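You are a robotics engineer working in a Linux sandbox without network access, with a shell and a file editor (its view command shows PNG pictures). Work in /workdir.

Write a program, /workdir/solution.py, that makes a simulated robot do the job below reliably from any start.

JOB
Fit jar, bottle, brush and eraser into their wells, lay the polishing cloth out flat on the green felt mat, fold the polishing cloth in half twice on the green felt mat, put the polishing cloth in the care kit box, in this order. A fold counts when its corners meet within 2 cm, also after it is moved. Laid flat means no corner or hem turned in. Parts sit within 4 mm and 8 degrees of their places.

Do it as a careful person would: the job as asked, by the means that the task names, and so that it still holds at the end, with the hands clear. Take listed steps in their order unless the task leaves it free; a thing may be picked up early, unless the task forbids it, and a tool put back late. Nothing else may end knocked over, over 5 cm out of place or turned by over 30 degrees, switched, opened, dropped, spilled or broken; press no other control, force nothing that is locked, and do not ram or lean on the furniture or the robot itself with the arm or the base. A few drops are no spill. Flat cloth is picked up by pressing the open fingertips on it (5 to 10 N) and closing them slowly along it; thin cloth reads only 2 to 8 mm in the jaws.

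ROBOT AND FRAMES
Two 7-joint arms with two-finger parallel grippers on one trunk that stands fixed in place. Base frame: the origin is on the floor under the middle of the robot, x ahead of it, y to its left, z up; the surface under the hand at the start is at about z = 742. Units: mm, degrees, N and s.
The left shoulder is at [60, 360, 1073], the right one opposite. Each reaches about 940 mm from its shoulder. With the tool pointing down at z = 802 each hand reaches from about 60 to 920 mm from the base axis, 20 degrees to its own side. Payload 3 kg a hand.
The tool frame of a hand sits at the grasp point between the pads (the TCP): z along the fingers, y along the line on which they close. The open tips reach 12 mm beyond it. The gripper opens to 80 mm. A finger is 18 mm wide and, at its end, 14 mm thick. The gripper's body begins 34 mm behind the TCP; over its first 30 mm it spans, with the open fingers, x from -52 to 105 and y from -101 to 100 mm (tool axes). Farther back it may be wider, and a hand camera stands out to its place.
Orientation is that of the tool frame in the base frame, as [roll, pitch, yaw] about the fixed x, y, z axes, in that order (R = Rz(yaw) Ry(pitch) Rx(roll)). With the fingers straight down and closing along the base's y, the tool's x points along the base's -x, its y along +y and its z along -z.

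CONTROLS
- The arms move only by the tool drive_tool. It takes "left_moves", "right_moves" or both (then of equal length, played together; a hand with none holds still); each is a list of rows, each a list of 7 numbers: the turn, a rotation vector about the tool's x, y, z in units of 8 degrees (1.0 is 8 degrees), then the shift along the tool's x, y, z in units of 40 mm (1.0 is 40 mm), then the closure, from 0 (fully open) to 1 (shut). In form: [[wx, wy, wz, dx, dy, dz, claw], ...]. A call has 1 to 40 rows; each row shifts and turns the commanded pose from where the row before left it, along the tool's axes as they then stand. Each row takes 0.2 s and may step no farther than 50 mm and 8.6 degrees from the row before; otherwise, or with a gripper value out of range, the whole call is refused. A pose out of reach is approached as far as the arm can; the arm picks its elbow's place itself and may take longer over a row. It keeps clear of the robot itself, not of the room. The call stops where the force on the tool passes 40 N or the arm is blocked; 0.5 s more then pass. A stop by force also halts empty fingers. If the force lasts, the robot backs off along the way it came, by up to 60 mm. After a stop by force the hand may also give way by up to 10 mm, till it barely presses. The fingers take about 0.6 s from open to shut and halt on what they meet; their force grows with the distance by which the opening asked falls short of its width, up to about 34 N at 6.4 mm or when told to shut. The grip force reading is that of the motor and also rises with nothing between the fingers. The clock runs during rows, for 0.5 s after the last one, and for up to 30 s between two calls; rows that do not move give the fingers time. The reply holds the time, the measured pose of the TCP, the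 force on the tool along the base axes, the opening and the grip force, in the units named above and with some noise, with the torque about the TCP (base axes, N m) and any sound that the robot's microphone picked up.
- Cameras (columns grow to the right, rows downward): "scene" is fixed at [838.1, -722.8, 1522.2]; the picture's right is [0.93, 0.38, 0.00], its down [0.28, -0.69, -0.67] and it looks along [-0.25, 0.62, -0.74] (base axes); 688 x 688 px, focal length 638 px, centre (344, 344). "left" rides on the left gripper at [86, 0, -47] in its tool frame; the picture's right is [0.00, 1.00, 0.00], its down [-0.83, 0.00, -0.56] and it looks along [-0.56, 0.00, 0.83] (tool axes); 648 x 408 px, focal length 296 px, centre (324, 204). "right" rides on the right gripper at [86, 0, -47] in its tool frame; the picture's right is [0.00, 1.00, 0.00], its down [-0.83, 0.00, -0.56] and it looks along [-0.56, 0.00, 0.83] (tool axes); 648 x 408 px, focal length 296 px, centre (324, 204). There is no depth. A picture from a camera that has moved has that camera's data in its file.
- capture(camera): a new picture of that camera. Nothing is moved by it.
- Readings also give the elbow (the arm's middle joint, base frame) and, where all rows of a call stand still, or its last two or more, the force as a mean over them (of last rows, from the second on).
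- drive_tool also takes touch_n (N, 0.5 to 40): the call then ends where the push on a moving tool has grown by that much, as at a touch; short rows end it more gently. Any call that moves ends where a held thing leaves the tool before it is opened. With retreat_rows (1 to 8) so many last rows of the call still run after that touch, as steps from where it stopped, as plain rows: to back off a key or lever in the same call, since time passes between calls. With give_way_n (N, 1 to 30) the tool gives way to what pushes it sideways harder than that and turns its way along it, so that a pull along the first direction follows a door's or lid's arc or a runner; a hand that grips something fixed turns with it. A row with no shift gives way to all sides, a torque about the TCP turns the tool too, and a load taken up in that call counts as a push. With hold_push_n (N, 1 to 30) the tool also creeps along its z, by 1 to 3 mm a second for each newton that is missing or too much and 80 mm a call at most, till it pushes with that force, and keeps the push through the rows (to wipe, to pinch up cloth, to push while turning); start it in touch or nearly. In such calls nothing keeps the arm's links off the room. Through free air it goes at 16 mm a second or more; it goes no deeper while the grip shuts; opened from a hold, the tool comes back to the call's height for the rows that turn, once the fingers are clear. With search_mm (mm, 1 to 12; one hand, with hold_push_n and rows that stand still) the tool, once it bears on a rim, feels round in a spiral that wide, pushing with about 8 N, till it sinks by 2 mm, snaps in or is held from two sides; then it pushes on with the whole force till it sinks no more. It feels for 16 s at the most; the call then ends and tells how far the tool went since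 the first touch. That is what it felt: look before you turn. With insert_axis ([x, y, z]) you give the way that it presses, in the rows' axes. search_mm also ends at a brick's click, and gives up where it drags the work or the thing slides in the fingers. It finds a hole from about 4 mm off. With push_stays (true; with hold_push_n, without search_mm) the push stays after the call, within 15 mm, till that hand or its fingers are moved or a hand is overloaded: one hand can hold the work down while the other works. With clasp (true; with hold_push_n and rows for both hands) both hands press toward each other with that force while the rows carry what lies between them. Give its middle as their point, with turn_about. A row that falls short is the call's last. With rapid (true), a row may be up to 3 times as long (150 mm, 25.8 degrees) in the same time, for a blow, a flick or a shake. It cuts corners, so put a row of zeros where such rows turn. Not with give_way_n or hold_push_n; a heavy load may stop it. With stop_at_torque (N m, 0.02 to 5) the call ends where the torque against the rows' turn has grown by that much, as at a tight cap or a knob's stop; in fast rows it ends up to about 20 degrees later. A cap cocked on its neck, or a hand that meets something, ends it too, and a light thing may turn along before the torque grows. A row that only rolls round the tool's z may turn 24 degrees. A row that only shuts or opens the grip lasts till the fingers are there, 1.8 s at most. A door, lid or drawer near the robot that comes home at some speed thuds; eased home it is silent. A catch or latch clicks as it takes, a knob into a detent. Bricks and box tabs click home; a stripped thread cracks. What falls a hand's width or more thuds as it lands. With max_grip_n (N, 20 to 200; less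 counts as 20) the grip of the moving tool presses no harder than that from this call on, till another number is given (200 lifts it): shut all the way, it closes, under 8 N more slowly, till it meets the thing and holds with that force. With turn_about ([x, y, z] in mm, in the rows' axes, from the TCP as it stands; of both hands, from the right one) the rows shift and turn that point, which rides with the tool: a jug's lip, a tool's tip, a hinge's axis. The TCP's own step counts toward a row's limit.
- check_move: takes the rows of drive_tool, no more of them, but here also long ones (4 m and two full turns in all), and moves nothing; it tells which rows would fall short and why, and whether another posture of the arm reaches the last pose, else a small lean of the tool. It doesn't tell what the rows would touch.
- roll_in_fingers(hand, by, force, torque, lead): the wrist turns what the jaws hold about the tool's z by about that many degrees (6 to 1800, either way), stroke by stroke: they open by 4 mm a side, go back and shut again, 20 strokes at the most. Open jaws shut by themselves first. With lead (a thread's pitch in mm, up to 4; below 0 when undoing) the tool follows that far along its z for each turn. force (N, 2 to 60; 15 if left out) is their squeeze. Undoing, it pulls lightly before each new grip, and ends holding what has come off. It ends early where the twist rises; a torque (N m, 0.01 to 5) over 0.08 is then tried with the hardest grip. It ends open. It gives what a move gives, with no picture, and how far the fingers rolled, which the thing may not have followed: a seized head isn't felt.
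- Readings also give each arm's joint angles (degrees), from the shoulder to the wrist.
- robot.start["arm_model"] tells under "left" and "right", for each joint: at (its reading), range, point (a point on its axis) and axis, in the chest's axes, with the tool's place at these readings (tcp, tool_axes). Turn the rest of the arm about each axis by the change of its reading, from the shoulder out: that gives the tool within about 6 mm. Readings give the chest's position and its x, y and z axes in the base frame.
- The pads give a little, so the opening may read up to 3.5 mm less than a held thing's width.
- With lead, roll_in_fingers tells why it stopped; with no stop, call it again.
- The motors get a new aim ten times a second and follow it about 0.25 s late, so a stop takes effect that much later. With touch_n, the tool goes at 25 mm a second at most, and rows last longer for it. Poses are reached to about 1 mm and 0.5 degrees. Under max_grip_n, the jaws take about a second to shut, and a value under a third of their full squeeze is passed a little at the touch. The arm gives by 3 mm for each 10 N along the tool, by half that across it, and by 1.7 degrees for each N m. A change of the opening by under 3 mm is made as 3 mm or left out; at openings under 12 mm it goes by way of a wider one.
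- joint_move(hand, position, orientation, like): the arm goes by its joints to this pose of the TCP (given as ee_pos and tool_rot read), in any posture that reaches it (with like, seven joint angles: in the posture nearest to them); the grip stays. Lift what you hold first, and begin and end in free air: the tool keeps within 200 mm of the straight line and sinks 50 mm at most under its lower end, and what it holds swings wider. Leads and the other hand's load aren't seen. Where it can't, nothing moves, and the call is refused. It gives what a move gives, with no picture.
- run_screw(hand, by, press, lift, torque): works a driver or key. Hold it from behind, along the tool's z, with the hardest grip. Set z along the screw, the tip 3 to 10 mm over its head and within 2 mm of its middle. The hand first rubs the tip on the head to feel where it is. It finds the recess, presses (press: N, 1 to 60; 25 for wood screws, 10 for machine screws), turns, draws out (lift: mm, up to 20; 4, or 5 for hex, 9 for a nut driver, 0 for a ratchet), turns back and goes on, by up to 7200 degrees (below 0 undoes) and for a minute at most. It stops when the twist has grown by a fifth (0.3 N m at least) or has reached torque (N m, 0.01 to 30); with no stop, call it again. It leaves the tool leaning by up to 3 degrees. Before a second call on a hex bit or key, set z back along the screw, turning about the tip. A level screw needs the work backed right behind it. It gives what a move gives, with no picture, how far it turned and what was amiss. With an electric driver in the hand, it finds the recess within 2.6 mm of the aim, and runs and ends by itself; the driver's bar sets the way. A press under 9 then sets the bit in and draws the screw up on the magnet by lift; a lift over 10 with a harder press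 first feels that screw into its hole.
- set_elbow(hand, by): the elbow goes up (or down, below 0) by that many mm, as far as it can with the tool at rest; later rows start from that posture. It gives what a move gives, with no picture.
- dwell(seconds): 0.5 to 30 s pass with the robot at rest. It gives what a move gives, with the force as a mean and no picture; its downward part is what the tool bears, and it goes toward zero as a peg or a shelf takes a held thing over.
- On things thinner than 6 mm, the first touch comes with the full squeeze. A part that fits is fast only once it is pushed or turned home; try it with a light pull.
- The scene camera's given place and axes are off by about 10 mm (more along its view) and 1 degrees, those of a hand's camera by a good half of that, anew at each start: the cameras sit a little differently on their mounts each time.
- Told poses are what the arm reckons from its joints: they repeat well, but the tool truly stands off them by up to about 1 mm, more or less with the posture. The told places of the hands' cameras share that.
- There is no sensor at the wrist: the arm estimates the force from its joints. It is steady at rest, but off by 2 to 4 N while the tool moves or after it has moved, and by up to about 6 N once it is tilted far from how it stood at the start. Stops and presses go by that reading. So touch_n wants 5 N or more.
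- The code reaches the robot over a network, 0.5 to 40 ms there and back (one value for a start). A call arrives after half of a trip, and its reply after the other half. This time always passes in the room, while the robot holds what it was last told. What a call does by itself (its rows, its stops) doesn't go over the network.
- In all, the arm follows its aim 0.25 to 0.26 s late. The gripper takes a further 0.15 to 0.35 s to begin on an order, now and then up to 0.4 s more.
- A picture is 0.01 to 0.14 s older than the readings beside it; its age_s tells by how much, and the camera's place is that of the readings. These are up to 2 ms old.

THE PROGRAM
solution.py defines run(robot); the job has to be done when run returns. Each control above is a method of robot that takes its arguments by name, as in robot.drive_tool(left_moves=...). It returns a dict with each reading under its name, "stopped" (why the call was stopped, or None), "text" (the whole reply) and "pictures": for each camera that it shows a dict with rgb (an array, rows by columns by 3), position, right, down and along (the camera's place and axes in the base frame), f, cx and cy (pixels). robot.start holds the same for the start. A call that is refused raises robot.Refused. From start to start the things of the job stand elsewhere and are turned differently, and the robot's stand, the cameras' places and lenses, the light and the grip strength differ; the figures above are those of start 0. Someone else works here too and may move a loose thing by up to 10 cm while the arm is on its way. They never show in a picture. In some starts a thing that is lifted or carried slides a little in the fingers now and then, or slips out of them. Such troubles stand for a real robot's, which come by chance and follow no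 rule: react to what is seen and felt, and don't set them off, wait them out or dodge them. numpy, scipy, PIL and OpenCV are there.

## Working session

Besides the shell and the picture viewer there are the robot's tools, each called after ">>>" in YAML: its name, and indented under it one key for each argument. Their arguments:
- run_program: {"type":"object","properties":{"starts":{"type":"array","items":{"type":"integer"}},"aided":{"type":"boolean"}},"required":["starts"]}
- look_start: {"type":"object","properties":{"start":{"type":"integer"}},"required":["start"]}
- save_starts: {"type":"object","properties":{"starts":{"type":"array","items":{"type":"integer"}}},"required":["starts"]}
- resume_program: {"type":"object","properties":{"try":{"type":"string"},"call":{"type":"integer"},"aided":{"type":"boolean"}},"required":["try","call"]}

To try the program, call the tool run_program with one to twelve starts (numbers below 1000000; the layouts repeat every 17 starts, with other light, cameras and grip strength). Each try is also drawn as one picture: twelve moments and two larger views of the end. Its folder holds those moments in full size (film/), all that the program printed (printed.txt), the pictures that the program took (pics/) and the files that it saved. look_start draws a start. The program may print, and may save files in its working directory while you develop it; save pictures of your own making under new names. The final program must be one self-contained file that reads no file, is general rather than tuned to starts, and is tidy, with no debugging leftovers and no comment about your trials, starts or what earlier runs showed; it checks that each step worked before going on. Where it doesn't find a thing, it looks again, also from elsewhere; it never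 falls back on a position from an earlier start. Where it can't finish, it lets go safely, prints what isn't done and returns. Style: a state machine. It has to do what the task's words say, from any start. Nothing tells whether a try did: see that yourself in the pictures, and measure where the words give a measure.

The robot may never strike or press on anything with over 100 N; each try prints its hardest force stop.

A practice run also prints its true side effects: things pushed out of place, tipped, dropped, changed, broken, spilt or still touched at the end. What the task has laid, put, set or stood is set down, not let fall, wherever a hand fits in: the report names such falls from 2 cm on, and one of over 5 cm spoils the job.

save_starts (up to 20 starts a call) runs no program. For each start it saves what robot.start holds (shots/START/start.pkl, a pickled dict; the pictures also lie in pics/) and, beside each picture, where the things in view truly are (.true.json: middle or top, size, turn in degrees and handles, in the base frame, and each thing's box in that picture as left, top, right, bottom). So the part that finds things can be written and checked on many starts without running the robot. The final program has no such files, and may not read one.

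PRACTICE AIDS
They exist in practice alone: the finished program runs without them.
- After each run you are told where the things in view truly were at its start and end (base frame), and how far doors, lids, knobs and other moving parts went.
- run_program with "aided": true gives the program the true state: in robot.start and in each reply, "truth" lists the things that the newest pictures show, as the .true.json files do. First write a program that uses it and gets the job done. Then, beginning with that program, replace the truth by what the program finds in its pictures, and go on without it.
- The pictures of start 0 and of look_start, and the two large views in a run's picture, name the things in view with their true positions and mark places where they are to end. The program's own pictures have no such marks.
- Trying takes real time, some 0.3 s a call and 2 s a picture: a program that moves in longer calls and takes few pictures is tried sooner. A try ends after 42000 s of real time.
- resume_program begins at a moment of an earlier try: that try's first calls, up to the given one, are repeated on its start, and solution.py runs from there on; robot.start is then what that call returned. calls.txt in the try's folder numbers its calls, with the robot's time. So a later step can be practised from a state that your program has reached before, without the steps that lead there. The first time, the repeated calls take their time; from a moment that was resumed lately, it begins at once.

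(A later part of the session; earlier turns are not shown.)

>>> run_program:
  starts: [2000,2001,2002,2003,2004,2005,2006,2007,2008,2009,2010,2011]

```text
start 2000: the program ran to its end; ended at 595 s after 392 calls; force stops 1, the hardest at 40 N; side effects: none; picture: runs/172_start2000/film.png
truly, at the start (base frame, mm): shoe cream jar middle [764.0, -85.0, 763.0], turned 102.0 degrees; sole wash bottle middle [612.0, 65.0, 788.0], turned -176.0 degrees; polish brush middle [702.0, -7.0, 760.0], turned -34.0 degrees; suede eraser middle [555.0, 121.0, 758.0], turned -164.0 degrees; polishing cloth middle [719.0, 317.0, 753.0], its own corners [[605.0, 393.0, 744.0], [543.0, 277.0, 743.0], [832.0, 273.0, 743.0], [884.0, 377.0, 748.0]], 39% lying open; green felt mat top [710.0, 35.0, 742.0], turned 90.0 degrees; care kit box top [616.0, -270.0, 746.0], turned -90.0 degrees; care kit box middle [655.0, -270.0, 755.0], turned -90.0 degrees; number one cube middle [580.0, 590.0, 754.0], turned -96.0 degrees; harbour style block middle [642.0, 595.0, 754.0], turned -87.0 degrees
truly, at the end (base frame, mm): shoe cream jar middle [758.0, -206.0, 771.0], turned 101.0 degrees; sole wash bottle middle [758.0, -263.0, 796.0], turned -175.0 degrees; polish brush middle [773.0, -330.0, 768.0], turned -91.0 degrees; suede eraser middle [735.0, -330.0, 766.0], turned -91.0 degrees; polishing cloth middle [589.0, -243.0, 750.0], its own corners [[517.0, -171.0, 747.0], [520.0, -173.0, 756.0], [517.0, -171.0, 750.0], [517.0, -171.0, 749.0]], 26% lying open; green felt mat top [710.0, 35.0, 742.0], turned 90.0 degrees; care kit box top [616.0, -271.0, 746.0], turned -90.0 degrees; care kit box middle [655.0, -271.0, 755.0], turned -90.0 degrees
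Done.

start 2001: the program ran to its end; ended at 433 s after 294 calls; force stops 0; side effects: none; picture: runs/172_start2001/film.png
truly, at the start (base frame, mm): shoe cream jar middle [666.0, 25.0, 763.0], turned -87.0 degrees; sole wash bottle middle [520.0, -205.0, 788.0], turned 9.0 degrees; polish brush middle [651.0, -115.0, 760.0], turned 160.0 degrees; suede eraser middle [566.0, -117.0, 758.0], turned -175.0 degrees; polishing cloth middle [714.0, 209.0, 753.0], its own corners [[621.0, 310.0, 744.0], [534.0, 209.0, 743.0], [813.0, 140.0, 743.0], [889.0, 227.0, 749.0]], 39% lying open; green felt mat top [710.0, -65.0, 742.0], turned 90.0 degrees; care kit box top [616.0, -370.0, 746.0], turned -90.0 degrees; care kit box middle [655.0, -370.0, 755.0], turned -90.0 degrees; number one cube middle [580.0, 490.0, 754.0], turned -96.0 degrees; harbour style block middle [642.0, 495.0, 754.0], turned -87.0 degrees; sale header middle [780.0, 510.0, 781.0], turned -90.0 degrees
truly, at the end (base frame, mm): shoe cream jar middle [757.0, -304.0, 771.0], turned -87.0 degrees; sole wash bottle middle [757.0, -363.0, 796.0], turned 9.0 degrees; polish brush middle [773.0, -428.0, 768.0], turned -90.0 degrees; suede eraser middle [735.0, -428.0, 766.0], turned 90.0 degrees; polishing cloth middle [588.0, -342.0, 750.0], its own corners [[516.0, -271.0, 747.0], [519.0, -272.0, 757.0], [516.0, -272.0, 756.0], [516.0, -274.0, 750.0]], 26% lying open; green felt mat top [710.0, -65.0, 742.0], turned 90.0 degrees; care kit box top [616.0, -370.0, 746.0], turned -90.0 degrees; number one cube middle [580.0, 490.0, 754.0], turned -96.0 degrees; dune style block middle [580.0, 580.0, 754.0], turned -90.0 degrees; harbour style block middle [642.0,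 495.0, 754.0], turned -87.0 degrees; number zero cube middle [642.0, 580.0, 754.0], turned -82.0 degrees; care kit box middle [655.0, -370.0, 755.0], turned -90.0 degrees; meadow style block middle [704.0, 580.0, 754.0], turned -88.0 degrees; sale header middle [780.0, 510.0, 781.0], turned -90.0 degrees; header rack middle [780.0, 510.0, 750.0], turned -90.0 degrees
Done.

start 2002: the program ran to its end; ended at 444 s after 317 calls; force stops 1, the hardest at 53 N; side effects: none; picture: runs/172_start2002/film.png
truly, at the start (base frame, mm): shoe cream jar middle [706.0, 69.0, 763.0], turned 170.0 degrees; sole wash bottle middle [784.0, -78.0, 788.0], turned -11.0 degrees; polish brush middle [726.0, -147.0, 760.0], turned -179.0 degrees; suede eraser middle [636.0, 81.0, 758.0], turned 128.0 degrees; polishing cloth middle [753.0, 277.0, 753.0], its own corners [[628.0, 332.0, 744.0], [587.0, 206.0, 743.0], [872.0, 253.0, 743.0], [907.0, 364.0, 749.0]], 39% lying open; green felt mat top [760.0, -15.0, 742.0], turned 90.0 degrees; care kit box top [666.0, -320.0, 746.0], turned -90.0 degrees; care kit box middle [705.0, -320.0, 755.0], turned -90.0 degrees; number one cube middle [630.0, 540.0, 754.0], turned -96.0 degrees; harbour style block middle [692.0, 545.0, 754.0], turned -87.0 degrees; sale header middle [830.0, 560.0, 781.0], turned -90.0 degrees; header rack middle [830.0, 560.0, 750.0], turned -90.0 degrees; dune style block middle [630.0, 630.0, 754.0], turned -90.0 degrees; number zero cube middle [692.0, 630.0, 754.0], turned -82.0 degrees
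truly, at the end (base frame, mm): shoe cream jar middle [808.0, -254.0, 771.0], turned 170.0 degrees; sole wash bottle middle [808.0, -312.0, 796.0], turned -11.0 degrees; polish brush middle [824.0, -377.0, 768.0], turned 91.0 degrees; suede eraser middle [786.0, -378.0, 766.0], turned 90.0 degrees; polishing cloth middle [639.0, -292.0, 750.0], its own corners [[566.0, -220.0, 747.0], [572.0, -220.0, 757.0], [567.0, -220.0, 755.0], [566.0, -225.0, 750.0]], 27% lying open; green felt mat top [760.0, -15.0, 742.0], turned 90.0 degrees; care kit box top [666.0, -320.0, 746.0], turned -90.0 degrees; number one cube middle [630.0, 540.0, 754.0], turned -96.0 degrees; dune style block middle [630.0, 630.0, 754.0], turned -90.0 degrees; harbour style block middle [692.0, 545.0, 754.0], turned -87.0 degrees; number zero cube middle [692.0, 630.0, 754.0], turned -82.0 degrees; care kit box middle [705.0, -320.0, 755.0], turned -90.0 degrees
Done.

start 2003: the program ran to its end; ended at 699 s after 482 calls; force stops 1, the hardest at 40 N; side effects: none; picture: runs/172_start2003/film.png
truly, at the start (base frame, mm): shoe cream jar middle [715.0, -62.0, 763.0], turned 164.0 degrees; sole wash bottle middle [607.0, -32.0, 788.0], turned -163.0 degrees; polish brush middle [508.0, -128.0, 760.0], turned 117.0 degrees; suede eraser middle [784.0, -142.0, 758.0], turned -76.0 degrees; polishing cloth middle [694.0, 143.0, 753.0], its own corners [[587.0, 227.0, 744.0], [517.0, 114.0, 743.0], [805.0, 93.0, 743.0], [864.0, 192.0, 750.0]], 39% lying open; green felt mat top [710.0, -115.0, 742.0], turned 90.0 degrees; care kit box top [616.0, -420.0, 746.0], turned -90.0 degrees; number one cube middle [580.0, 440.0, 754.0], turned -96.0 degrees; harbour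 style block middle [642.0, 445.0, 754.0], turned -87.0 degrees; sale header middle [780.0, 460.0, 781.0], turned -90.0 degrees; dune style block middle [580.0, 530.0, 754.0], turned -90.0 degrees; header rack middle [780.0, 460.0, 750.0], turned -90.0 degrees; number zero cube middle [642.0, 530.0, 754.0], turned -82.0 degrees; care kit box middle [655.0, -420.0, 755.0], turned -90.0 degrees; meadow style block middle [704.0, 530.0, 754.0], turned -88.0 degrees
truly, at the end (base frame, mm): shoe cream jar middle [757.0, -354.0, 771.0], turned 164.0 degrees; sole wash bottle middle [757.0, -411.0, 796.0], turned -162.0 degrees; polish brush middle [772.0, -477.0, 768.0], turned 90.0 degrees; suede eraser middle [735.0, -478.0, 766.0], turned -90.0 degrees; polishing cloth middle [591.0, -392.0, 752.0], its own corners [[516.0, -324.0, 747.0], [542.0, -324.0, 769.0], [516.0, -324.0, 756.0], [520.0, -326.0, 749.0]], 26% lying open; green felt mat top [710.0, -115.0, 742.0], turned 90.0 degrees; care kit box top [616.0, -420.0, 746.0], turned -90.0 degrees; number one cube middle [580.0, 440.0, 754.0], turned -96.0 degrees; dune style block middle [580.0, 530.0, 754.0], turned -90.0 degrees; harbour style block middle [642.0, 445.0, 754.0], turned -87.0 degrees; number zero cube middle [642.0, 530.0, 754.0], turned -82.0 degrees; care kit box middle [655.0, -420.0, 755.0], turned -90.0 degrees; meadow style block middle [704.0, 530.0, 754.0], turned -88.0 degrees; sale header middle [780.0, 460.0, 781.0], turned -90.0 degrees; header rack middle [780.0, 460.0, 750.0], turned -90.0 degrees
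Done.

start 2004: the program ran to its end; ended at 451 s after 318 calls; force stops 1, the hardest at 53 N; side effects: none; picture: runs/172_start2004/film.png
truly, at the start (base frame, mm): shoe cream jar middle [718.0, -70.0, 763.0], turned -51.0 degrees; sole wash bottle middle [577.0, 77.0, 788.0], turned -21.0 degrees; polish brush middle [578.0, -12.0, 760.0], turned -5.0 degrees; suede eraser middle [709.0, 53.0, 758.0], turned -177.0 degrees; polishing cloth middle [725.0, 266.0, 753.0], its own corners [[624.0, 358.0, 744.0], [546.0, 249.0, 743.0], [830.0, 206.0, 743.0], [899.0, 296.0, 750.0]], 39% lying open; green felt mat top [710.0, 35.0, 742.0], turned 90.0 degrees; care kit box top [616.0, -270.0, 746.0], turned -90.0 degrees; care kit box middle [655.0, -270.0, 755.0], turned -90.0 degrees; number one cube middle [580.0, 590.0, 754.0], turned -96.0 degrees; harbour style block middle [642.0, 595.0, 754.0], turned -87.0 degrees
truly, at the end (base frame, mm): shoe cream jar middle [757.0, -204.0, 771.0], turned -51.0 degrees; sole wash bottle middle [758.0, -261.0, 796.0], turned -21.0 degrees; polish brush middle [774.0, -329.0, 768.0], turned 90.0 degrees; suede eraser middle [735.0, -327.0, 766.0], turned 90.0 degrees; polishing cloth middle [591.0, -242.0, 753.0], its own corners [[516.0, -171.0, 747.0], [524.0, -173.0, 763.0], [516.0, -179.0, 747.0], [525.0, -173.0, 749.0]], 25% lying open; green felt mat top [710.0, 35.0, 742.0], turned 90.0 degrees; care kit box top [616.0, -270.0, 746.0], turned -90.0 degrees; number one cube middle [580.0, 590.0, 754.0], turned -96.0 degrees; harbour style block middle [642.0, 595.0, 754.0], turned -87.0 degrees; dune style block middle [580.0, 680.0, 754.0], turned -90.0 degrees; care kit box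 middle [655.0, -270.0, 755.0], turned -90.0 degrees; number zero cube middle [642.0, 680.0, 754.0], turned -82.0 degrees
Done.

start 2005: the program ran to its end; ended at 427 s after 298 calls; force stops 0; side effects: none; picture: runs/172_start2005/film.png
truly, at the start (base frame, mm): shoe cream jar middle [576.0, -161.0, 763.0], turned -24.0 degrees; sole wash bottle middle [564.0, -26.0, 788.0], turned 89.0 degrees; polish brush middle [755.0, -20.0, 760.0], turned 97.0 degrees; suede eraser middle [730.0, -126.0, 758.0], turned -45.0 degrees; polishing cloth middle [741.0, 130.0, 753.0], its own corners [[636.0, 217.0, 744.0], [563.0, 106.0, 743.0], [849.0, 75.0, 743.0], [914.0, 169.0, 750.0]], 39% lying open; green felt mat top [710.0, -65.0, 742.0], turned 90.0 degrees; care kit box top [616.0, -370.0, 746.0], turned -90.0 degrees; care kit box middle [655.0, -370.0, 755.0], turned -90.0 degrees; number one cube middle [580.0, 490.0, 754.0], turned -96.0 degrees; harbour style block middle [642.0, 495.0, 754.0], turned -87.0 degrees; sale header middle [780.0, 510.0, 781.0], turned -90.0 degrees; dune style block middle [580.0, 580.0, 754.0], turned -90.0 degrees
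truly, at the end (base frame, mm): shoe cream jar middle [757.0, -305.0, 771.0], turned -24.0 degrees; sole wash bottle middle [758.0, -361.0, 796.0], turned 89.0 degrees; polish brush middle [773.0, -427.0, 768.0], turned 90.0 degrees; suede eraser middle [736.0, -427.0, 766.0], turned -90.0 degrees; polishing cloth middle [590.0, -342.0, 751.0], its own corners [[516.0, -271.0, 747.0], [528.0, -272.0, 758.0], [518.0, -276.0, 755.0], [516.0, -271.0, 749.0]], 27% lying open; green felt mat top [710.0, -65.0, 742.0], turned 90.0 degrees; care kit box top [617.0, -370.0, 746.0], turned -90.0 degrees; harbour style block middle [642.0, 495.0, 754.0], turned -87.0 degrees; care kit box middle [656.0, -370.0, 755.0], turned -90.0 degrees; sale header middle [780.0, 510.0, 781.0], turned -90.0 degrees
Done.

start 2006: the program ran to its end; ended at 484 s after 329 calls; force stops 0; side effects: none; picture: runs/172_start2006/film.png
truly, at the start (base frame, mm): shoe cream jar middle [779.0, 176.0, 763.0], turned 117.0 degrees; sole wash bottle middle [700.0, -105.0, 788.0], turned -44.0 degrees; polish brush middle [730.0, 13.0, 760.0], turned -164.0 degrees; suede eraser middle [550.0, 39.0, 758.0], turned -73.0 degrees; polishing cloth middle [722.0, 338.0, 753.0], its own corners [[606.0, 411.0, 744.0], [550.0, 291.0, 743.0], [836.0, 298.0, 743.0], [887.0, 401.0, 749.0]], 40% lying open; green felt mat top [710.0, 35.0, 742.0], turned 90.0 degrees; care kit box top [616.0, -270.0, 746.0], turned -90.0 degrees; care kit box middle [655.0, -270.0, 755.0], turned -90.0 degrees; number one cube middle [580.0, 590.0, 754.0], turned -96.0 degrees; harbour style block middle [642.0, 595.0, 754.0], turned -87.0 degrees
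truly, at the end (base frame, mm): shoe cream jar middle [756.0, -204.0, 771.0], turned 123.0 degrees; sole wash bottle middle [758.0, -261.0, 796.0], turned -49.0 degrees; polish brush middle [773.0, -327.0, 768.0], turned -90.0 degrees; suede eraser middle [734.0, -327.0, 766.0], turned -90.0 degrees; polishing cloth middle [588.0, -242.0, 750.0], its own corners [[516.0, -170.0, 747.0], [524.0, -171.0, 756.0], [518.0, -173.0, 758.0], [516.0, -172.0, 749.0]], 27% lying open; green felt mat top [710.0, 35.0, 742.0], turned 90.0 degrees; care kit box top [616.0, -269.0, 746.0], turned -90.0 degrees; care kit box middle [655.0, -269.0, 755.0], turned -90.0 degrees
Done.

start 2007: the program ran to its end; ended at 447 s after 305 calls; force stops 0; side effects: none; picture: runs/172_start2007/film.png
truly, at the start (base frame, mm): shoe cream jar middle [771.0, 137.0, 763.0], turned 8.0 degrees; sole wash bottle middle [644.0, 92.0, 788.0], turned 176.0 degrees; polish brush middle [727.0, -64.0, 760.0], turned -42.0 degrees; suede eraser middle [636.0, -26.0, 758.0], turned 113.0 degrees; polishing cloth middle [732.0, 288.0, 753.0], its own corners [[635.0, 385.0, 744.0], [553.0, 281.0, 743.0], [834.0, 223.0, 743.0], [907.0, 314.0, 749.0]], 39% lying open; green felt mat top [710.0, 35.0, 742.0], turned 90.0 degrees; care kit box top [616.0, -270.0, 746.0], turned -90.0 degrees; care kit box middle [655.0, -270.0, 755.0], turned -90.0 degrees
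truly, at the end (base frame, mm): shoe cream jar middle [757.0, -203.0, 771.0], turned 29.0 degrees; sole wash bottle middle [758.0, -263.0, 796.0], turned 176.0 degrees; polish brush middle [773.0, -327.0, 768.0], turned -90.0 degrees; suede eraser middle [735.0, -328.0, 766.0], turned 90.0 degrees; polishing cloth middle [589.0, -242.0, 750.0], its own corners [[525.0, -171.0, 747.0], [527.0, -172.0, 756.0], [521.0, -171.0, 755.0], [516.0, -171.0, 748.0]], 26% lying open; green felt mat top [710.0, 35.0, 742.0], turned 90.0 degrees; care kit box top [616.0, -270.0, 746.0], turned -90.0 degrees; number one cube middle [580.0, 590.0, 754.0], turned -96.0 degrees; harbour style block middle [642.0, 595.0, 754.0], turned -87.0 degrees; care kit box middle [655.0, -270.0, 755.0], turned -90.0 degrees
Done.

start 2008: the program ran to its end; ended at 484 s after 330 calls; force stops 0; side effects: none; picture: runs/172_start2008/film.png
truly, at the start (base frame, mm): shoe cream jar middle [651.0, -90.0, 763.0], turned 116.0 degrees; sole wash bottle middle [700.0, 81.0, 788.0], turned -176.0 degrees; polish brush middle [536.0, -148.0, 760.0], turned -88.0 degrees; suede eraser middle [670.0, -206.0, 758.0], turned -46.0 degrees; polishing cloth middle [694.0, 240.0, 753.0], its own corners [[586.0, 324.0, 744.0], [517.0, 210.0, 743.0], [804.0, 189.0, 743.0], [865.0, 286.0, 746.0]], 40% lying open; green felt mat top [710.0, -65.0, 742.0], turned 90.0 degrees; care kit box top [616.0, -370.0, 746.0], turned -90.0 degrees; care kit box middle [655.0, -370.0, 755.0], turned -90.0 degrees; number one cube middle [580.0, 490.0, 754.0], turned -96.0 degrees; harbour style block middle [642.0, 495.0, 754.0], turned -87.0 degrees
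truly, at the end (base frame, mm): shoe cream jar middle [757.0, -304.0, 771.0], turned 117.0 degrees; sole wash bottle middle [758.0, -361.0, 796.0], turned -176.0 degrees; polish brush middle [773.0, -428.0, 768.0], turned -90.0 degrees; suede eraser middle [736.0, -428.0, 766.0], turned 90.0 degrees; polishing cloth middle [590.0, -343.0, 750.0], its own corners [[516.0, -271.0, 747.0], [521.0, -276.0, 757.0], [516.0, -279.0, 750.0], [516.0, -271.0, 749.0]], 28% lying open; green felt mat top [710.0, -65.0, 742.0], turned 90.0 degrees; care kit box top [616.0, -370.0, 746.0], turned -90.0 degrees; harbour style block middle [642.0, 495.0, 754.0], turned -87.0 degrees; care kit box middle [655.0, -370.0, 755.0], turned -90.0 degrees; sale header middle [780.0, 510.0, 781.0], turned -90.0 degrees
Done.

start 2009: the program ran to its end; ended at 462 s after 302 calls; force stops 0; side effects: none; picture: runs/172_start2009/film.png
truly, at the start (base frame, mm): shoe cream jar middle [721.0, 160.0, 763.0], turned -170.0 degrees; sole wash bottle middle [563.0, -6.0, 788.0], turned 32.0 degrees; polish brush middle [727.0, 20.0, 760.0], turned -111.0 degrees; suede eraser middle [626.0, 75.0, 758.0], turned 134.0 degrees; polishing cloth middle [722.0, 270.0, 753.0], its own corners [[614.0, 352.0, 744.0], [546.0, 240.0, 743.0], [833.0, 219.0, 743.0], [892.0, 317.0, 747.0]], 38% lying open; green felt mat top [710.0, 35.0, 742.0], turned 90.0 degrees; care kit box top [616.0, -270.0, 746.0], turned -90.0 degrees; care kit box middle [655.0, -270.0, 755.0], turned -90.0 degrees; harbour style block middle [642.0, 595.0, 754.0], turned -87.0 degrees
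truly, at the end (base frame, mm): shoe cream jar middle [758.0, -203.0, 771.0], turned -170.0 degrees; sole wash bottle middle [758.0, -262.0, 796.0], turned 32.0 degrees; polish brush middle [773.0, -327.0, 768.0], turned -90.0 degrees; suede eraser middle [735.0, -328.0, 766.0], turned 90.0 degrees; polishing cloth middle [591.0, -242.0, 751.0], its own corners [[519.0, -171.0, 747.0], [528.0, -174.0, 757.0], [521.0, -173.0, 754.0], [516.0, -171.0, 749.0]], 27% lying open; green felt mat top [710.0, 35.0, 742.0], turned 90.0 degrees; care kit box top [616.0, -270.0, 746.0], turned -90.0 degrees; care kit box middle [655.0, -270.0, 755.0], turned -90.0 degrees
Done.

start 2010: the program ran to its end; ended at 438 s after 306 calls; force stops 0; side effects: none; picture: runs/172_start2010/film.png
truly, at the start (base frame, mm): shoe cream jar middle [574.0, 50.0, 763.0], turned 173.0 degrees; sole wash bottle middle [753.0, 34.0, 788.0], turned 107.0 degrees; polish brush middle [727.0, -106.0, 760.0], turned 113.0 degrees; suede eraser middle [575.0, -182.0, 758.0], turned 45.0 degrees; polishing cloth middle [705.0, 216.0, 753.0], its own corners [[593.0, 294.0, 744.0], [530.0, 177.0, 743.0], [818.0, 170.0, 743.0], [873.0, 269.0, 750.0]], 38% lying open; green felt mat top [710.0, -65.0, 742.0], turned 90.0 degrees; care kit box top [616.0, -370.0, 746.0], turned -90.0 degrees; care kit box middle [655.0, -370.0, 755.0], turned -90.0 degrees; harbour style block middle [642.0, 495.0, 754.0], turned -87.0 degrees; number one cube middle [580.0, 490.0, 754.0], turned -96.0 degrees; sale header middle [780.0, 510.0, 781.0], turned -90.0 degrees
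truly, at the end (base frame, mm): shoe cream jar middle [758.0, -304.0, 771.0], turned 173.0 degrees; sole wash bottle middle [757.0, -362.0, 796.0], turned 107.0 degrees; polish brush middle [773.0, -428.0, 768.0], turned 90.0 degrees; suede eraser middle [735.0, -428.0, 766.0], turned 90.0 degrees; polishing cloth middle [590.0, -342.0, 750.0], its own corners [[527.0, -270.0, 747.0], [528.0, -272.0, 756.0], [520.0, -271.0, 755.0], [519.0, -270.0, 749.0]], 27% lying open; green felt mat top [710.0, -65.0, 742.0], turned 90.0 degrees; care kit box top [616.0, -370.0, 746.0], turned -90.0 degrees; number one cube middle [580.0, 490.0, 754.0], turned -96.0 degrees; dune style block middle [580.0, 580.0, 754.0], turned -90.0 degrees; harbour style block middle [642.0, 495.0, 754.0], turned -87.0 degrees; number zero cube middle [642.0, 580.0, 754.0], turned -82.0 degrees; care kit box middle [655.0, -370.0, 755.0], turned -90.0 degrees; meadow style block middle [704.0, 580.0, 754.0], turned -88.0 degrees; sale header middle [780.0, 510.0, 781.0], turned -90.0 degrees; header rack middle [780.0, 510.0, 750.0], turned -90.0 degrees
Done.

start 2011: the program ran to its end; ended at 443 s after 309 calls; force stops 0; side effects: none; picture: runs/172_start2011/film.png
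truly, at the start (base frame, mm): shoe cream jar middle [588.0, 87.0, 763.0], turned 40.0 degrees; sole wash bottle middle [768.0, -9.0, 788.0], turned -25.0 degrees; polish brush middle [497.0, -53.0, 760.0], turned 88.0 degrees; suede eraser middle [638.0, 172.0, 758.0], turned -173.0 degrees; polishing cloth middle [704.0, 322.0, 753.0], its own corners [[604.0, 415.0, 744.0], [526.0, 306.0, 743.0], [809.0, 261.0, 743.0], [877.0, 353.0, 747.0]], 39% lying open; green felt mat top [710.0, 35.0, 742.0], turned 90.0 degrees; care kit box top [616.0, -270.0, 746.0], turned -90.0 degrees; care kit box middle [655.0, -270.0, 755.0], turned -90.0 degrees
truly, at the end (base frame, mm): shoe cream jar middle [757.0, -204.0, 771.0], turned 40.0 degrees; sole wash bottle middle [758.0, -261.0, 796.0], turned -26.0 degrees; polish brush middle [774.0, -327.0, 768.0], turned 89.0 degrees; suede eraser middle [736.0, -327.0, 766.0], turned 90.0 degrees; polishing cloth middle [589.0, -241.0, 751.0], its own corners [[516.0, -171.0, 747.0], [528.0, -172.0, 758.0], [516.0, -172.0, 750.0], [516.0, -171.0, 749.0]], 26% lying open; green felt mat top [710.0, 35.0, 742.0], turned 90.0 degrees; care kit box top [616.0, -270.0, 746.0], turned -90.0 degrees; care kit box middle [655.0, -270.0, 755.0], turned -90.0 degrees
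Done.
```

```bash
cd /workdir && cp solution.py keep_172.py && ls runs | tail -15 && ls runs/172_start2003 && cat runs/172_start2003/printed.txt | tail -40 && wc -l solution.py
```

```text
169_start432
170_start432
171_start417
172_start2000
172_start2001
172_start2002
172_start2003
172_start2004
172_start2005
172_start2006
172_start2007
172_start2008
172_start2009
172_start2010
172_start2011
calls.txt
film
film.png
pics
printed.txt
solution.py
Done.
1939 solution.py
```

View /workdir/runs/172_start2003/film.png

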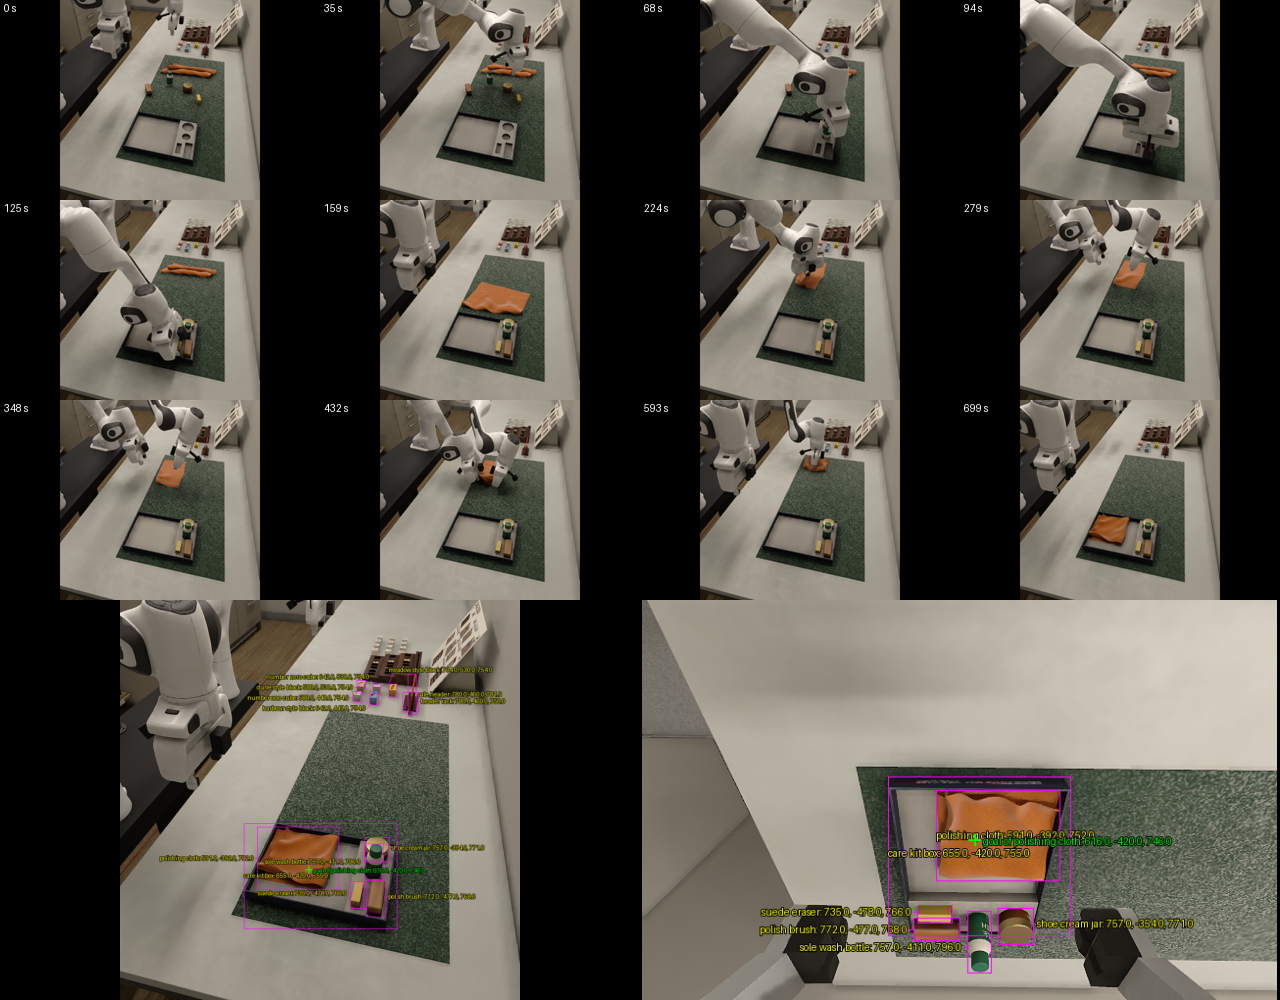

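```bash
cd /workdir && ls runs/172_start2003/pics | grep png | tr '\n' ' '; echo; ls runs/172_start2003/film; echo; awk 'NR>=1' runs/172_start2003/calls.txt | cut -c1-160 | sed -n '1,10p'; wc -l runs/172_start2003/calls.txt; for d in runs/172_start20*; do echo $d $(wc -l < $d/calls.txt) $(cat $d/printed.txt | tr '\n' '|'); done
```

```text
000_left.png 000_right.png 000_scene.png 003_left.png 004_right.png 007_left.png 008_right.png 012_left.png 013_right.png 017_left.png 018_right.png 021_left.png 022_right.png 029_right.png 031_right.png 037_right.png 039_right.png 048_right.png 052_right.png 054_right.png 059_right.png 062_right.png 075_right.png 078_right.png 081_right.png 087_right.png 096_right.png 100_right.png 102_right.png 108_right.png 117_right.png 123_left.png 129_right.png 138_right.png 144_left.png 153_left.png 156_left.png 165_left.png 169_left.png 170_right.png 188_left.png 193_right.png 205_left.png 211_right.png 234_left.png 238_left.png 239_right.png 257_left.png 260_left.png 269_left.png 275_right.png 285_left.png 289_left.png 290_right.png 308_left.png 311_left.png 320_left.png 325_right.png 336_left.png 339_left.png 340_right.png 361_left.png 364_left.png 373_left.png 376_left.png 384_left.png 388_left.png 389_right.png 406_left.png 409_left.png 417_left.png 422_right.png 433_left.png 436_left.png 437_right.png 446_left.png 461_left.png 464_left.png 475_right.png 481_left.png 497_right.png 500_right.png 515_right.png 518_right.png 525_right.png 528_right.png 
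00_0s.png
01_35s.png
02_68s.png
03_94s.png
04_125s.png
05_159s.png
06_224s.png
07_279s.png
08_348s.png
09_432s.png
10_593s.png
11_699s.png

1 0.8 s drive_tool
2 2.6 s drive_tool
3 2.6 s capture
4 2.6 s capture
5 3.4 s drive_tool
6 4.7 s drive_tool
7 4.7 s capture
8 4.7 s capture
9 6.7 s drive_tool
10 9.8 s drive_tool
482 runs/172_start2003/calls.txt
runs/172_start2000 392 Done.|
runs/172_start2001 294 Done.|
runs/172_start2002 317 Done.|
runs/172_start2003 482 Done.|
runs/172_start2004 318 Done.|
runs/172_start2005 298 Done.|
runs/172_start2006 329 Done.|
runs/172_start2007 305 Done.|
runs/172_start2008 330 Done.|
runs/172_start2009 302 Done.|
runs/172_start2010 306 Done.|
runs/172_start2011 309 Done.|
```

```bash
cd /workdir && grep -n "^def \|^class \|^    def " solution.py | sed -n '1,220p'
```

```text
32:def vec(*values):
39:def unit(v):
43:def heading(degrees):
47:def bearing(v):
51:def wrap(degrees, period=360.0):
55:def turned(yaw, pitch=0.0, roll=0.0):
59:def tool_axes(pose):
63:def pose_from(position, axes, near_yaw):
68:def raised(pose, by):
72:def at_height(pose, z):
76:class Arms:
79:    def __init__(self, robot):
86:    def pose(self, hand):
90:    def opening(self, hand):
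93:    def force(self, hand):
96:    def rows(self, start, poses, gaps):
106:    def play(self, paths, gaps=None, **options):
126:    def move(self, routes, step=45.0, turn=8.0, rest=1, gaps=None, **options):
140:    def go(self, hand, *waypoints, gap=None, **options):
143:    def travel(self, targets, gaps=None, height=TRAVEL_Z):
157:    def unwind(self, hand):
165:    def set_gap(self, gaps, rows=1, **options):
171:    def home_in(self, hand, pose, point=(0, 0, 0), tolerance=0.4, tries=5):
188:def reach_margin(hand, pose):
216:class Frame:
219:    def __init__(self, origin, axes):
223:    def upright(x, y, z, yaw):
227:    def of_tool(pose):
230:    def __call__(self, points):
233:    def __matmul__(self, other):
236:    def inverse(self):
239:    def nudged(self, change):
243:    def as_pose(self, near_yaw):
247:    def yaw(self):
251:    def tilt(self):
256:class Part:
268:    def middle(self):
271:    def span(self, grip):
275:    def seat(self, box):
291:def lattice(xs, ys, zs):
301:def finger_points(gap):
308:class Obstacle:
316:    def of_part(part, place):
325:    def beside(self, points):
329:    def distance(self, points):
333:def box_obstacles(box):
342:def clearance(points, obstacles):
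346:def hand_clearance(pose, gap, obstacles):
351:def open_gap(part, grip):
355:def corners(part):
360:def standing_grips(part, place):
367:def fallen_grips(part, place, goal):
380:def laid_down(part, place):
385:def reachable_pose(hand, tool):
390:def ease(hand, pose, gap, obstacles, room):
395:def best_release(hand, part, grip, goal, obstacles, from_yaw, may_lean=False):
408:def best_transfer(hand, part, place, goal, obstacles):
432:def look_pose(hand, target, height, yaw, pitches=STEEP):
444:def low_route(hand, start, end, cargo, obstacles, headroom=15.0):
476:class Camera:
479:    def __init__(self):
483:    def balance(self, views):
494:class View:
497:    def __init__(self, camera, picture, tool, opening):
505:    def frame(self):
508:    def project(self, points, frame=None):
512:    def ground(self, pixels, z):
518:    def colours(self):
522:    def classes(self):
530:    def behind(self, *screens):
537:    def clear(self):
545:    def lookup(self, image, pixels):
557:class Probes:
565:    def flat(*groups):
570:    def agreement(self, views, origins, axes):
588:    def search(self, views, spots, attitudes, pivot=(0, 0, 0)):
599:def around(centre, reach, step):
604:def rectangle(centre, size, z, spacing, margin=0.0):
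616:def circle(centre, radius, z, count):
622:def find_mat(views):
628:def find_box(views, mat):
645:class Model:
654:def mat_outline(view, place):
658:def box_outline(seated):
667:    def outline(view, place):
674:def find_edges(view, model, reach):
703:def fit(models, views, reaches, cameras=()):
709:    def apply(values):
718:    def misses(model, view, points, pixels, normals, count):
721:    def residuals(values):
741:class Band:
751:    def ring(self, z, inset=0.0, count=48):
758:    def vertices(self):
764:    def side(self, z, inset=0.0):
779:def resample(loop, spacing):
789:def part_outline(part, sunk=-1.0):
791:    def outline(view, place):
810:def part_probes(part):
830:def find_part(part, views, spots):
843:def fit_part(part, views, place, shift, turn):
850:def find_any_way(part, views, spots):
878:def plainest(part, place):
894:def redness(view):
899:class Silhouette:
902:    def __init__(self, views, centre, level=MAT_Z + 2):
924:    def found(self):
928:    def whole(self):
932:    def yaw(self):
936:    def extent(self, direction):
939:    def edge(self, direction, aside=0.0, length=110.0):
949:    def corners(self, yaw):
953:    def square_tip(self, direction):
957:    def behind_corner(self, direction, depth):
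964:    def worst_corner(self):
975:    def spread(self):
979:    def flat(self):
982:    def folded(self, times):
989:    def stayed(self, view, slack):
1007:class GiveUp(Exception):
1012:class Hold:
1025:class Workplace:
1028:    def __init__(self, robot):
1037:    def view(self, hand, picture):
1040:    def look(self, hand):
1043:    def bring(self, hand, pose, gap=FULL_OPENING, height=TRAVEL_Z):
1050:    def look_at(self, target, height=1000, turn=0, pitches=STEEP):
1057:    def obstacles(self, but=None):
1061:    def floor(self, points):
1068:    def spots(self, part, points):
1076:    def spot_part(self, part, views, points):
1086:    def doubt(self, part):
1090:    def unscreened(self, view):
1093:    def check_box(self, *views):
1104:    def sits_in_well(self, part, views):
1114:    def check_seat(self, part, views):
1123:class PartStates(Workplace):
1129:    def part(self):
1132:    def survey(self):
1169:    def choose_part(self):
1176:    def search_part(self):
1193:    def inspect_part(self):
1205:    def free_places(self, part, near):
1214:    def plan_transfer(self, part):
1229:    def free_part(self):
1253:    def take_part(self):
1286:    def still_there(self, part, view):
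1297:    def holding(self):
1300:    def in_hand(self, view, start, slides, slack):
1311:    def slid_grip(self, view):
1317:    def carry_part(self):
1328:    def insert_part(self):
1360:    def stand_part(self):
1365:    def let_go(self):
1381:def part_area():
1425:def own(value, hand):
1430:def touching(pose):
1435:def handiest(spot, z, yaw):
1441:def drawn_apart(poses):
1447:class ClothWork(PartStates):
1453:    def home(self):
1458:    def strip_home(self):
1463:    def tray(self):
1467:    def stroke_ends(self):
1471:    def see_cloth(self, level=MAT_Z + 2):
1484:    def cloth_stayed(self, hand, slack):
1487:    def hover(self, poses, height, **options):
1491:    def bear_down(self, poses, depth, step=15):
1498:    def plan_slide(self, start, end):
1513:    def slide_cloth(self, start, end, depth=SLIDE_DEPTH):
1528:    def stroke(self, way, aside):
1536:    def work_fingers(self, poses, goal, drift=(0, 0)):
1551:    def shut_on_cloth(self, poses, height, force=CLOTH_GRIP_N):
1561:    def spread_out(self, poses, gap, depth, drift=(0, 0)):
1566:    def pinch(self, poses):
1575:    def unpinch(self, poses):
1579:    def lift_off(self, hands=HANDS):
1582:    def part_hands(self):
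1585:    def holding_cloth(self, hands):
1589:    def bring_both(self, poses, gap):
1597:    def carry_cloth(self, poses, way, rows, **options):
1602:    def sweep_corner(self, corner, direction):
1616:    def square_corner(self, direction):
1636:class ClothStates(ClothWork):
1646:    def study_cloth(self):
1655:    def smooth_cloth(self):
1663:    def free_corner(self):
1678:    def centre_cloth(self):
1687:    def fold_once(self):
1709:    def place_strip(self):
1722:    def mend_corner(self, limit, beyond=0):
1732:    def press_crease(self):
1747:    def smooth_strip(self):
1756:    def scoop_poses(self):
1766:    def layer_left_lying(self, pinched):
1774:    def scooped_neatly(self, pinched):
1781:    def fold_twice(self):
1808:    def place_packet(self):
1821:    def square_packet(self):
1828:    def take_packet(self):
1844:    def stow_packet(self):
1861:    def check_packet(self):
1877:    def jog_packet(self):
1894:    def check_parts(self):
1907:class Job(ClothStates):
1912:    def run(self, state):
1927:    def withdraw(self):
1937:def run(robot):
```

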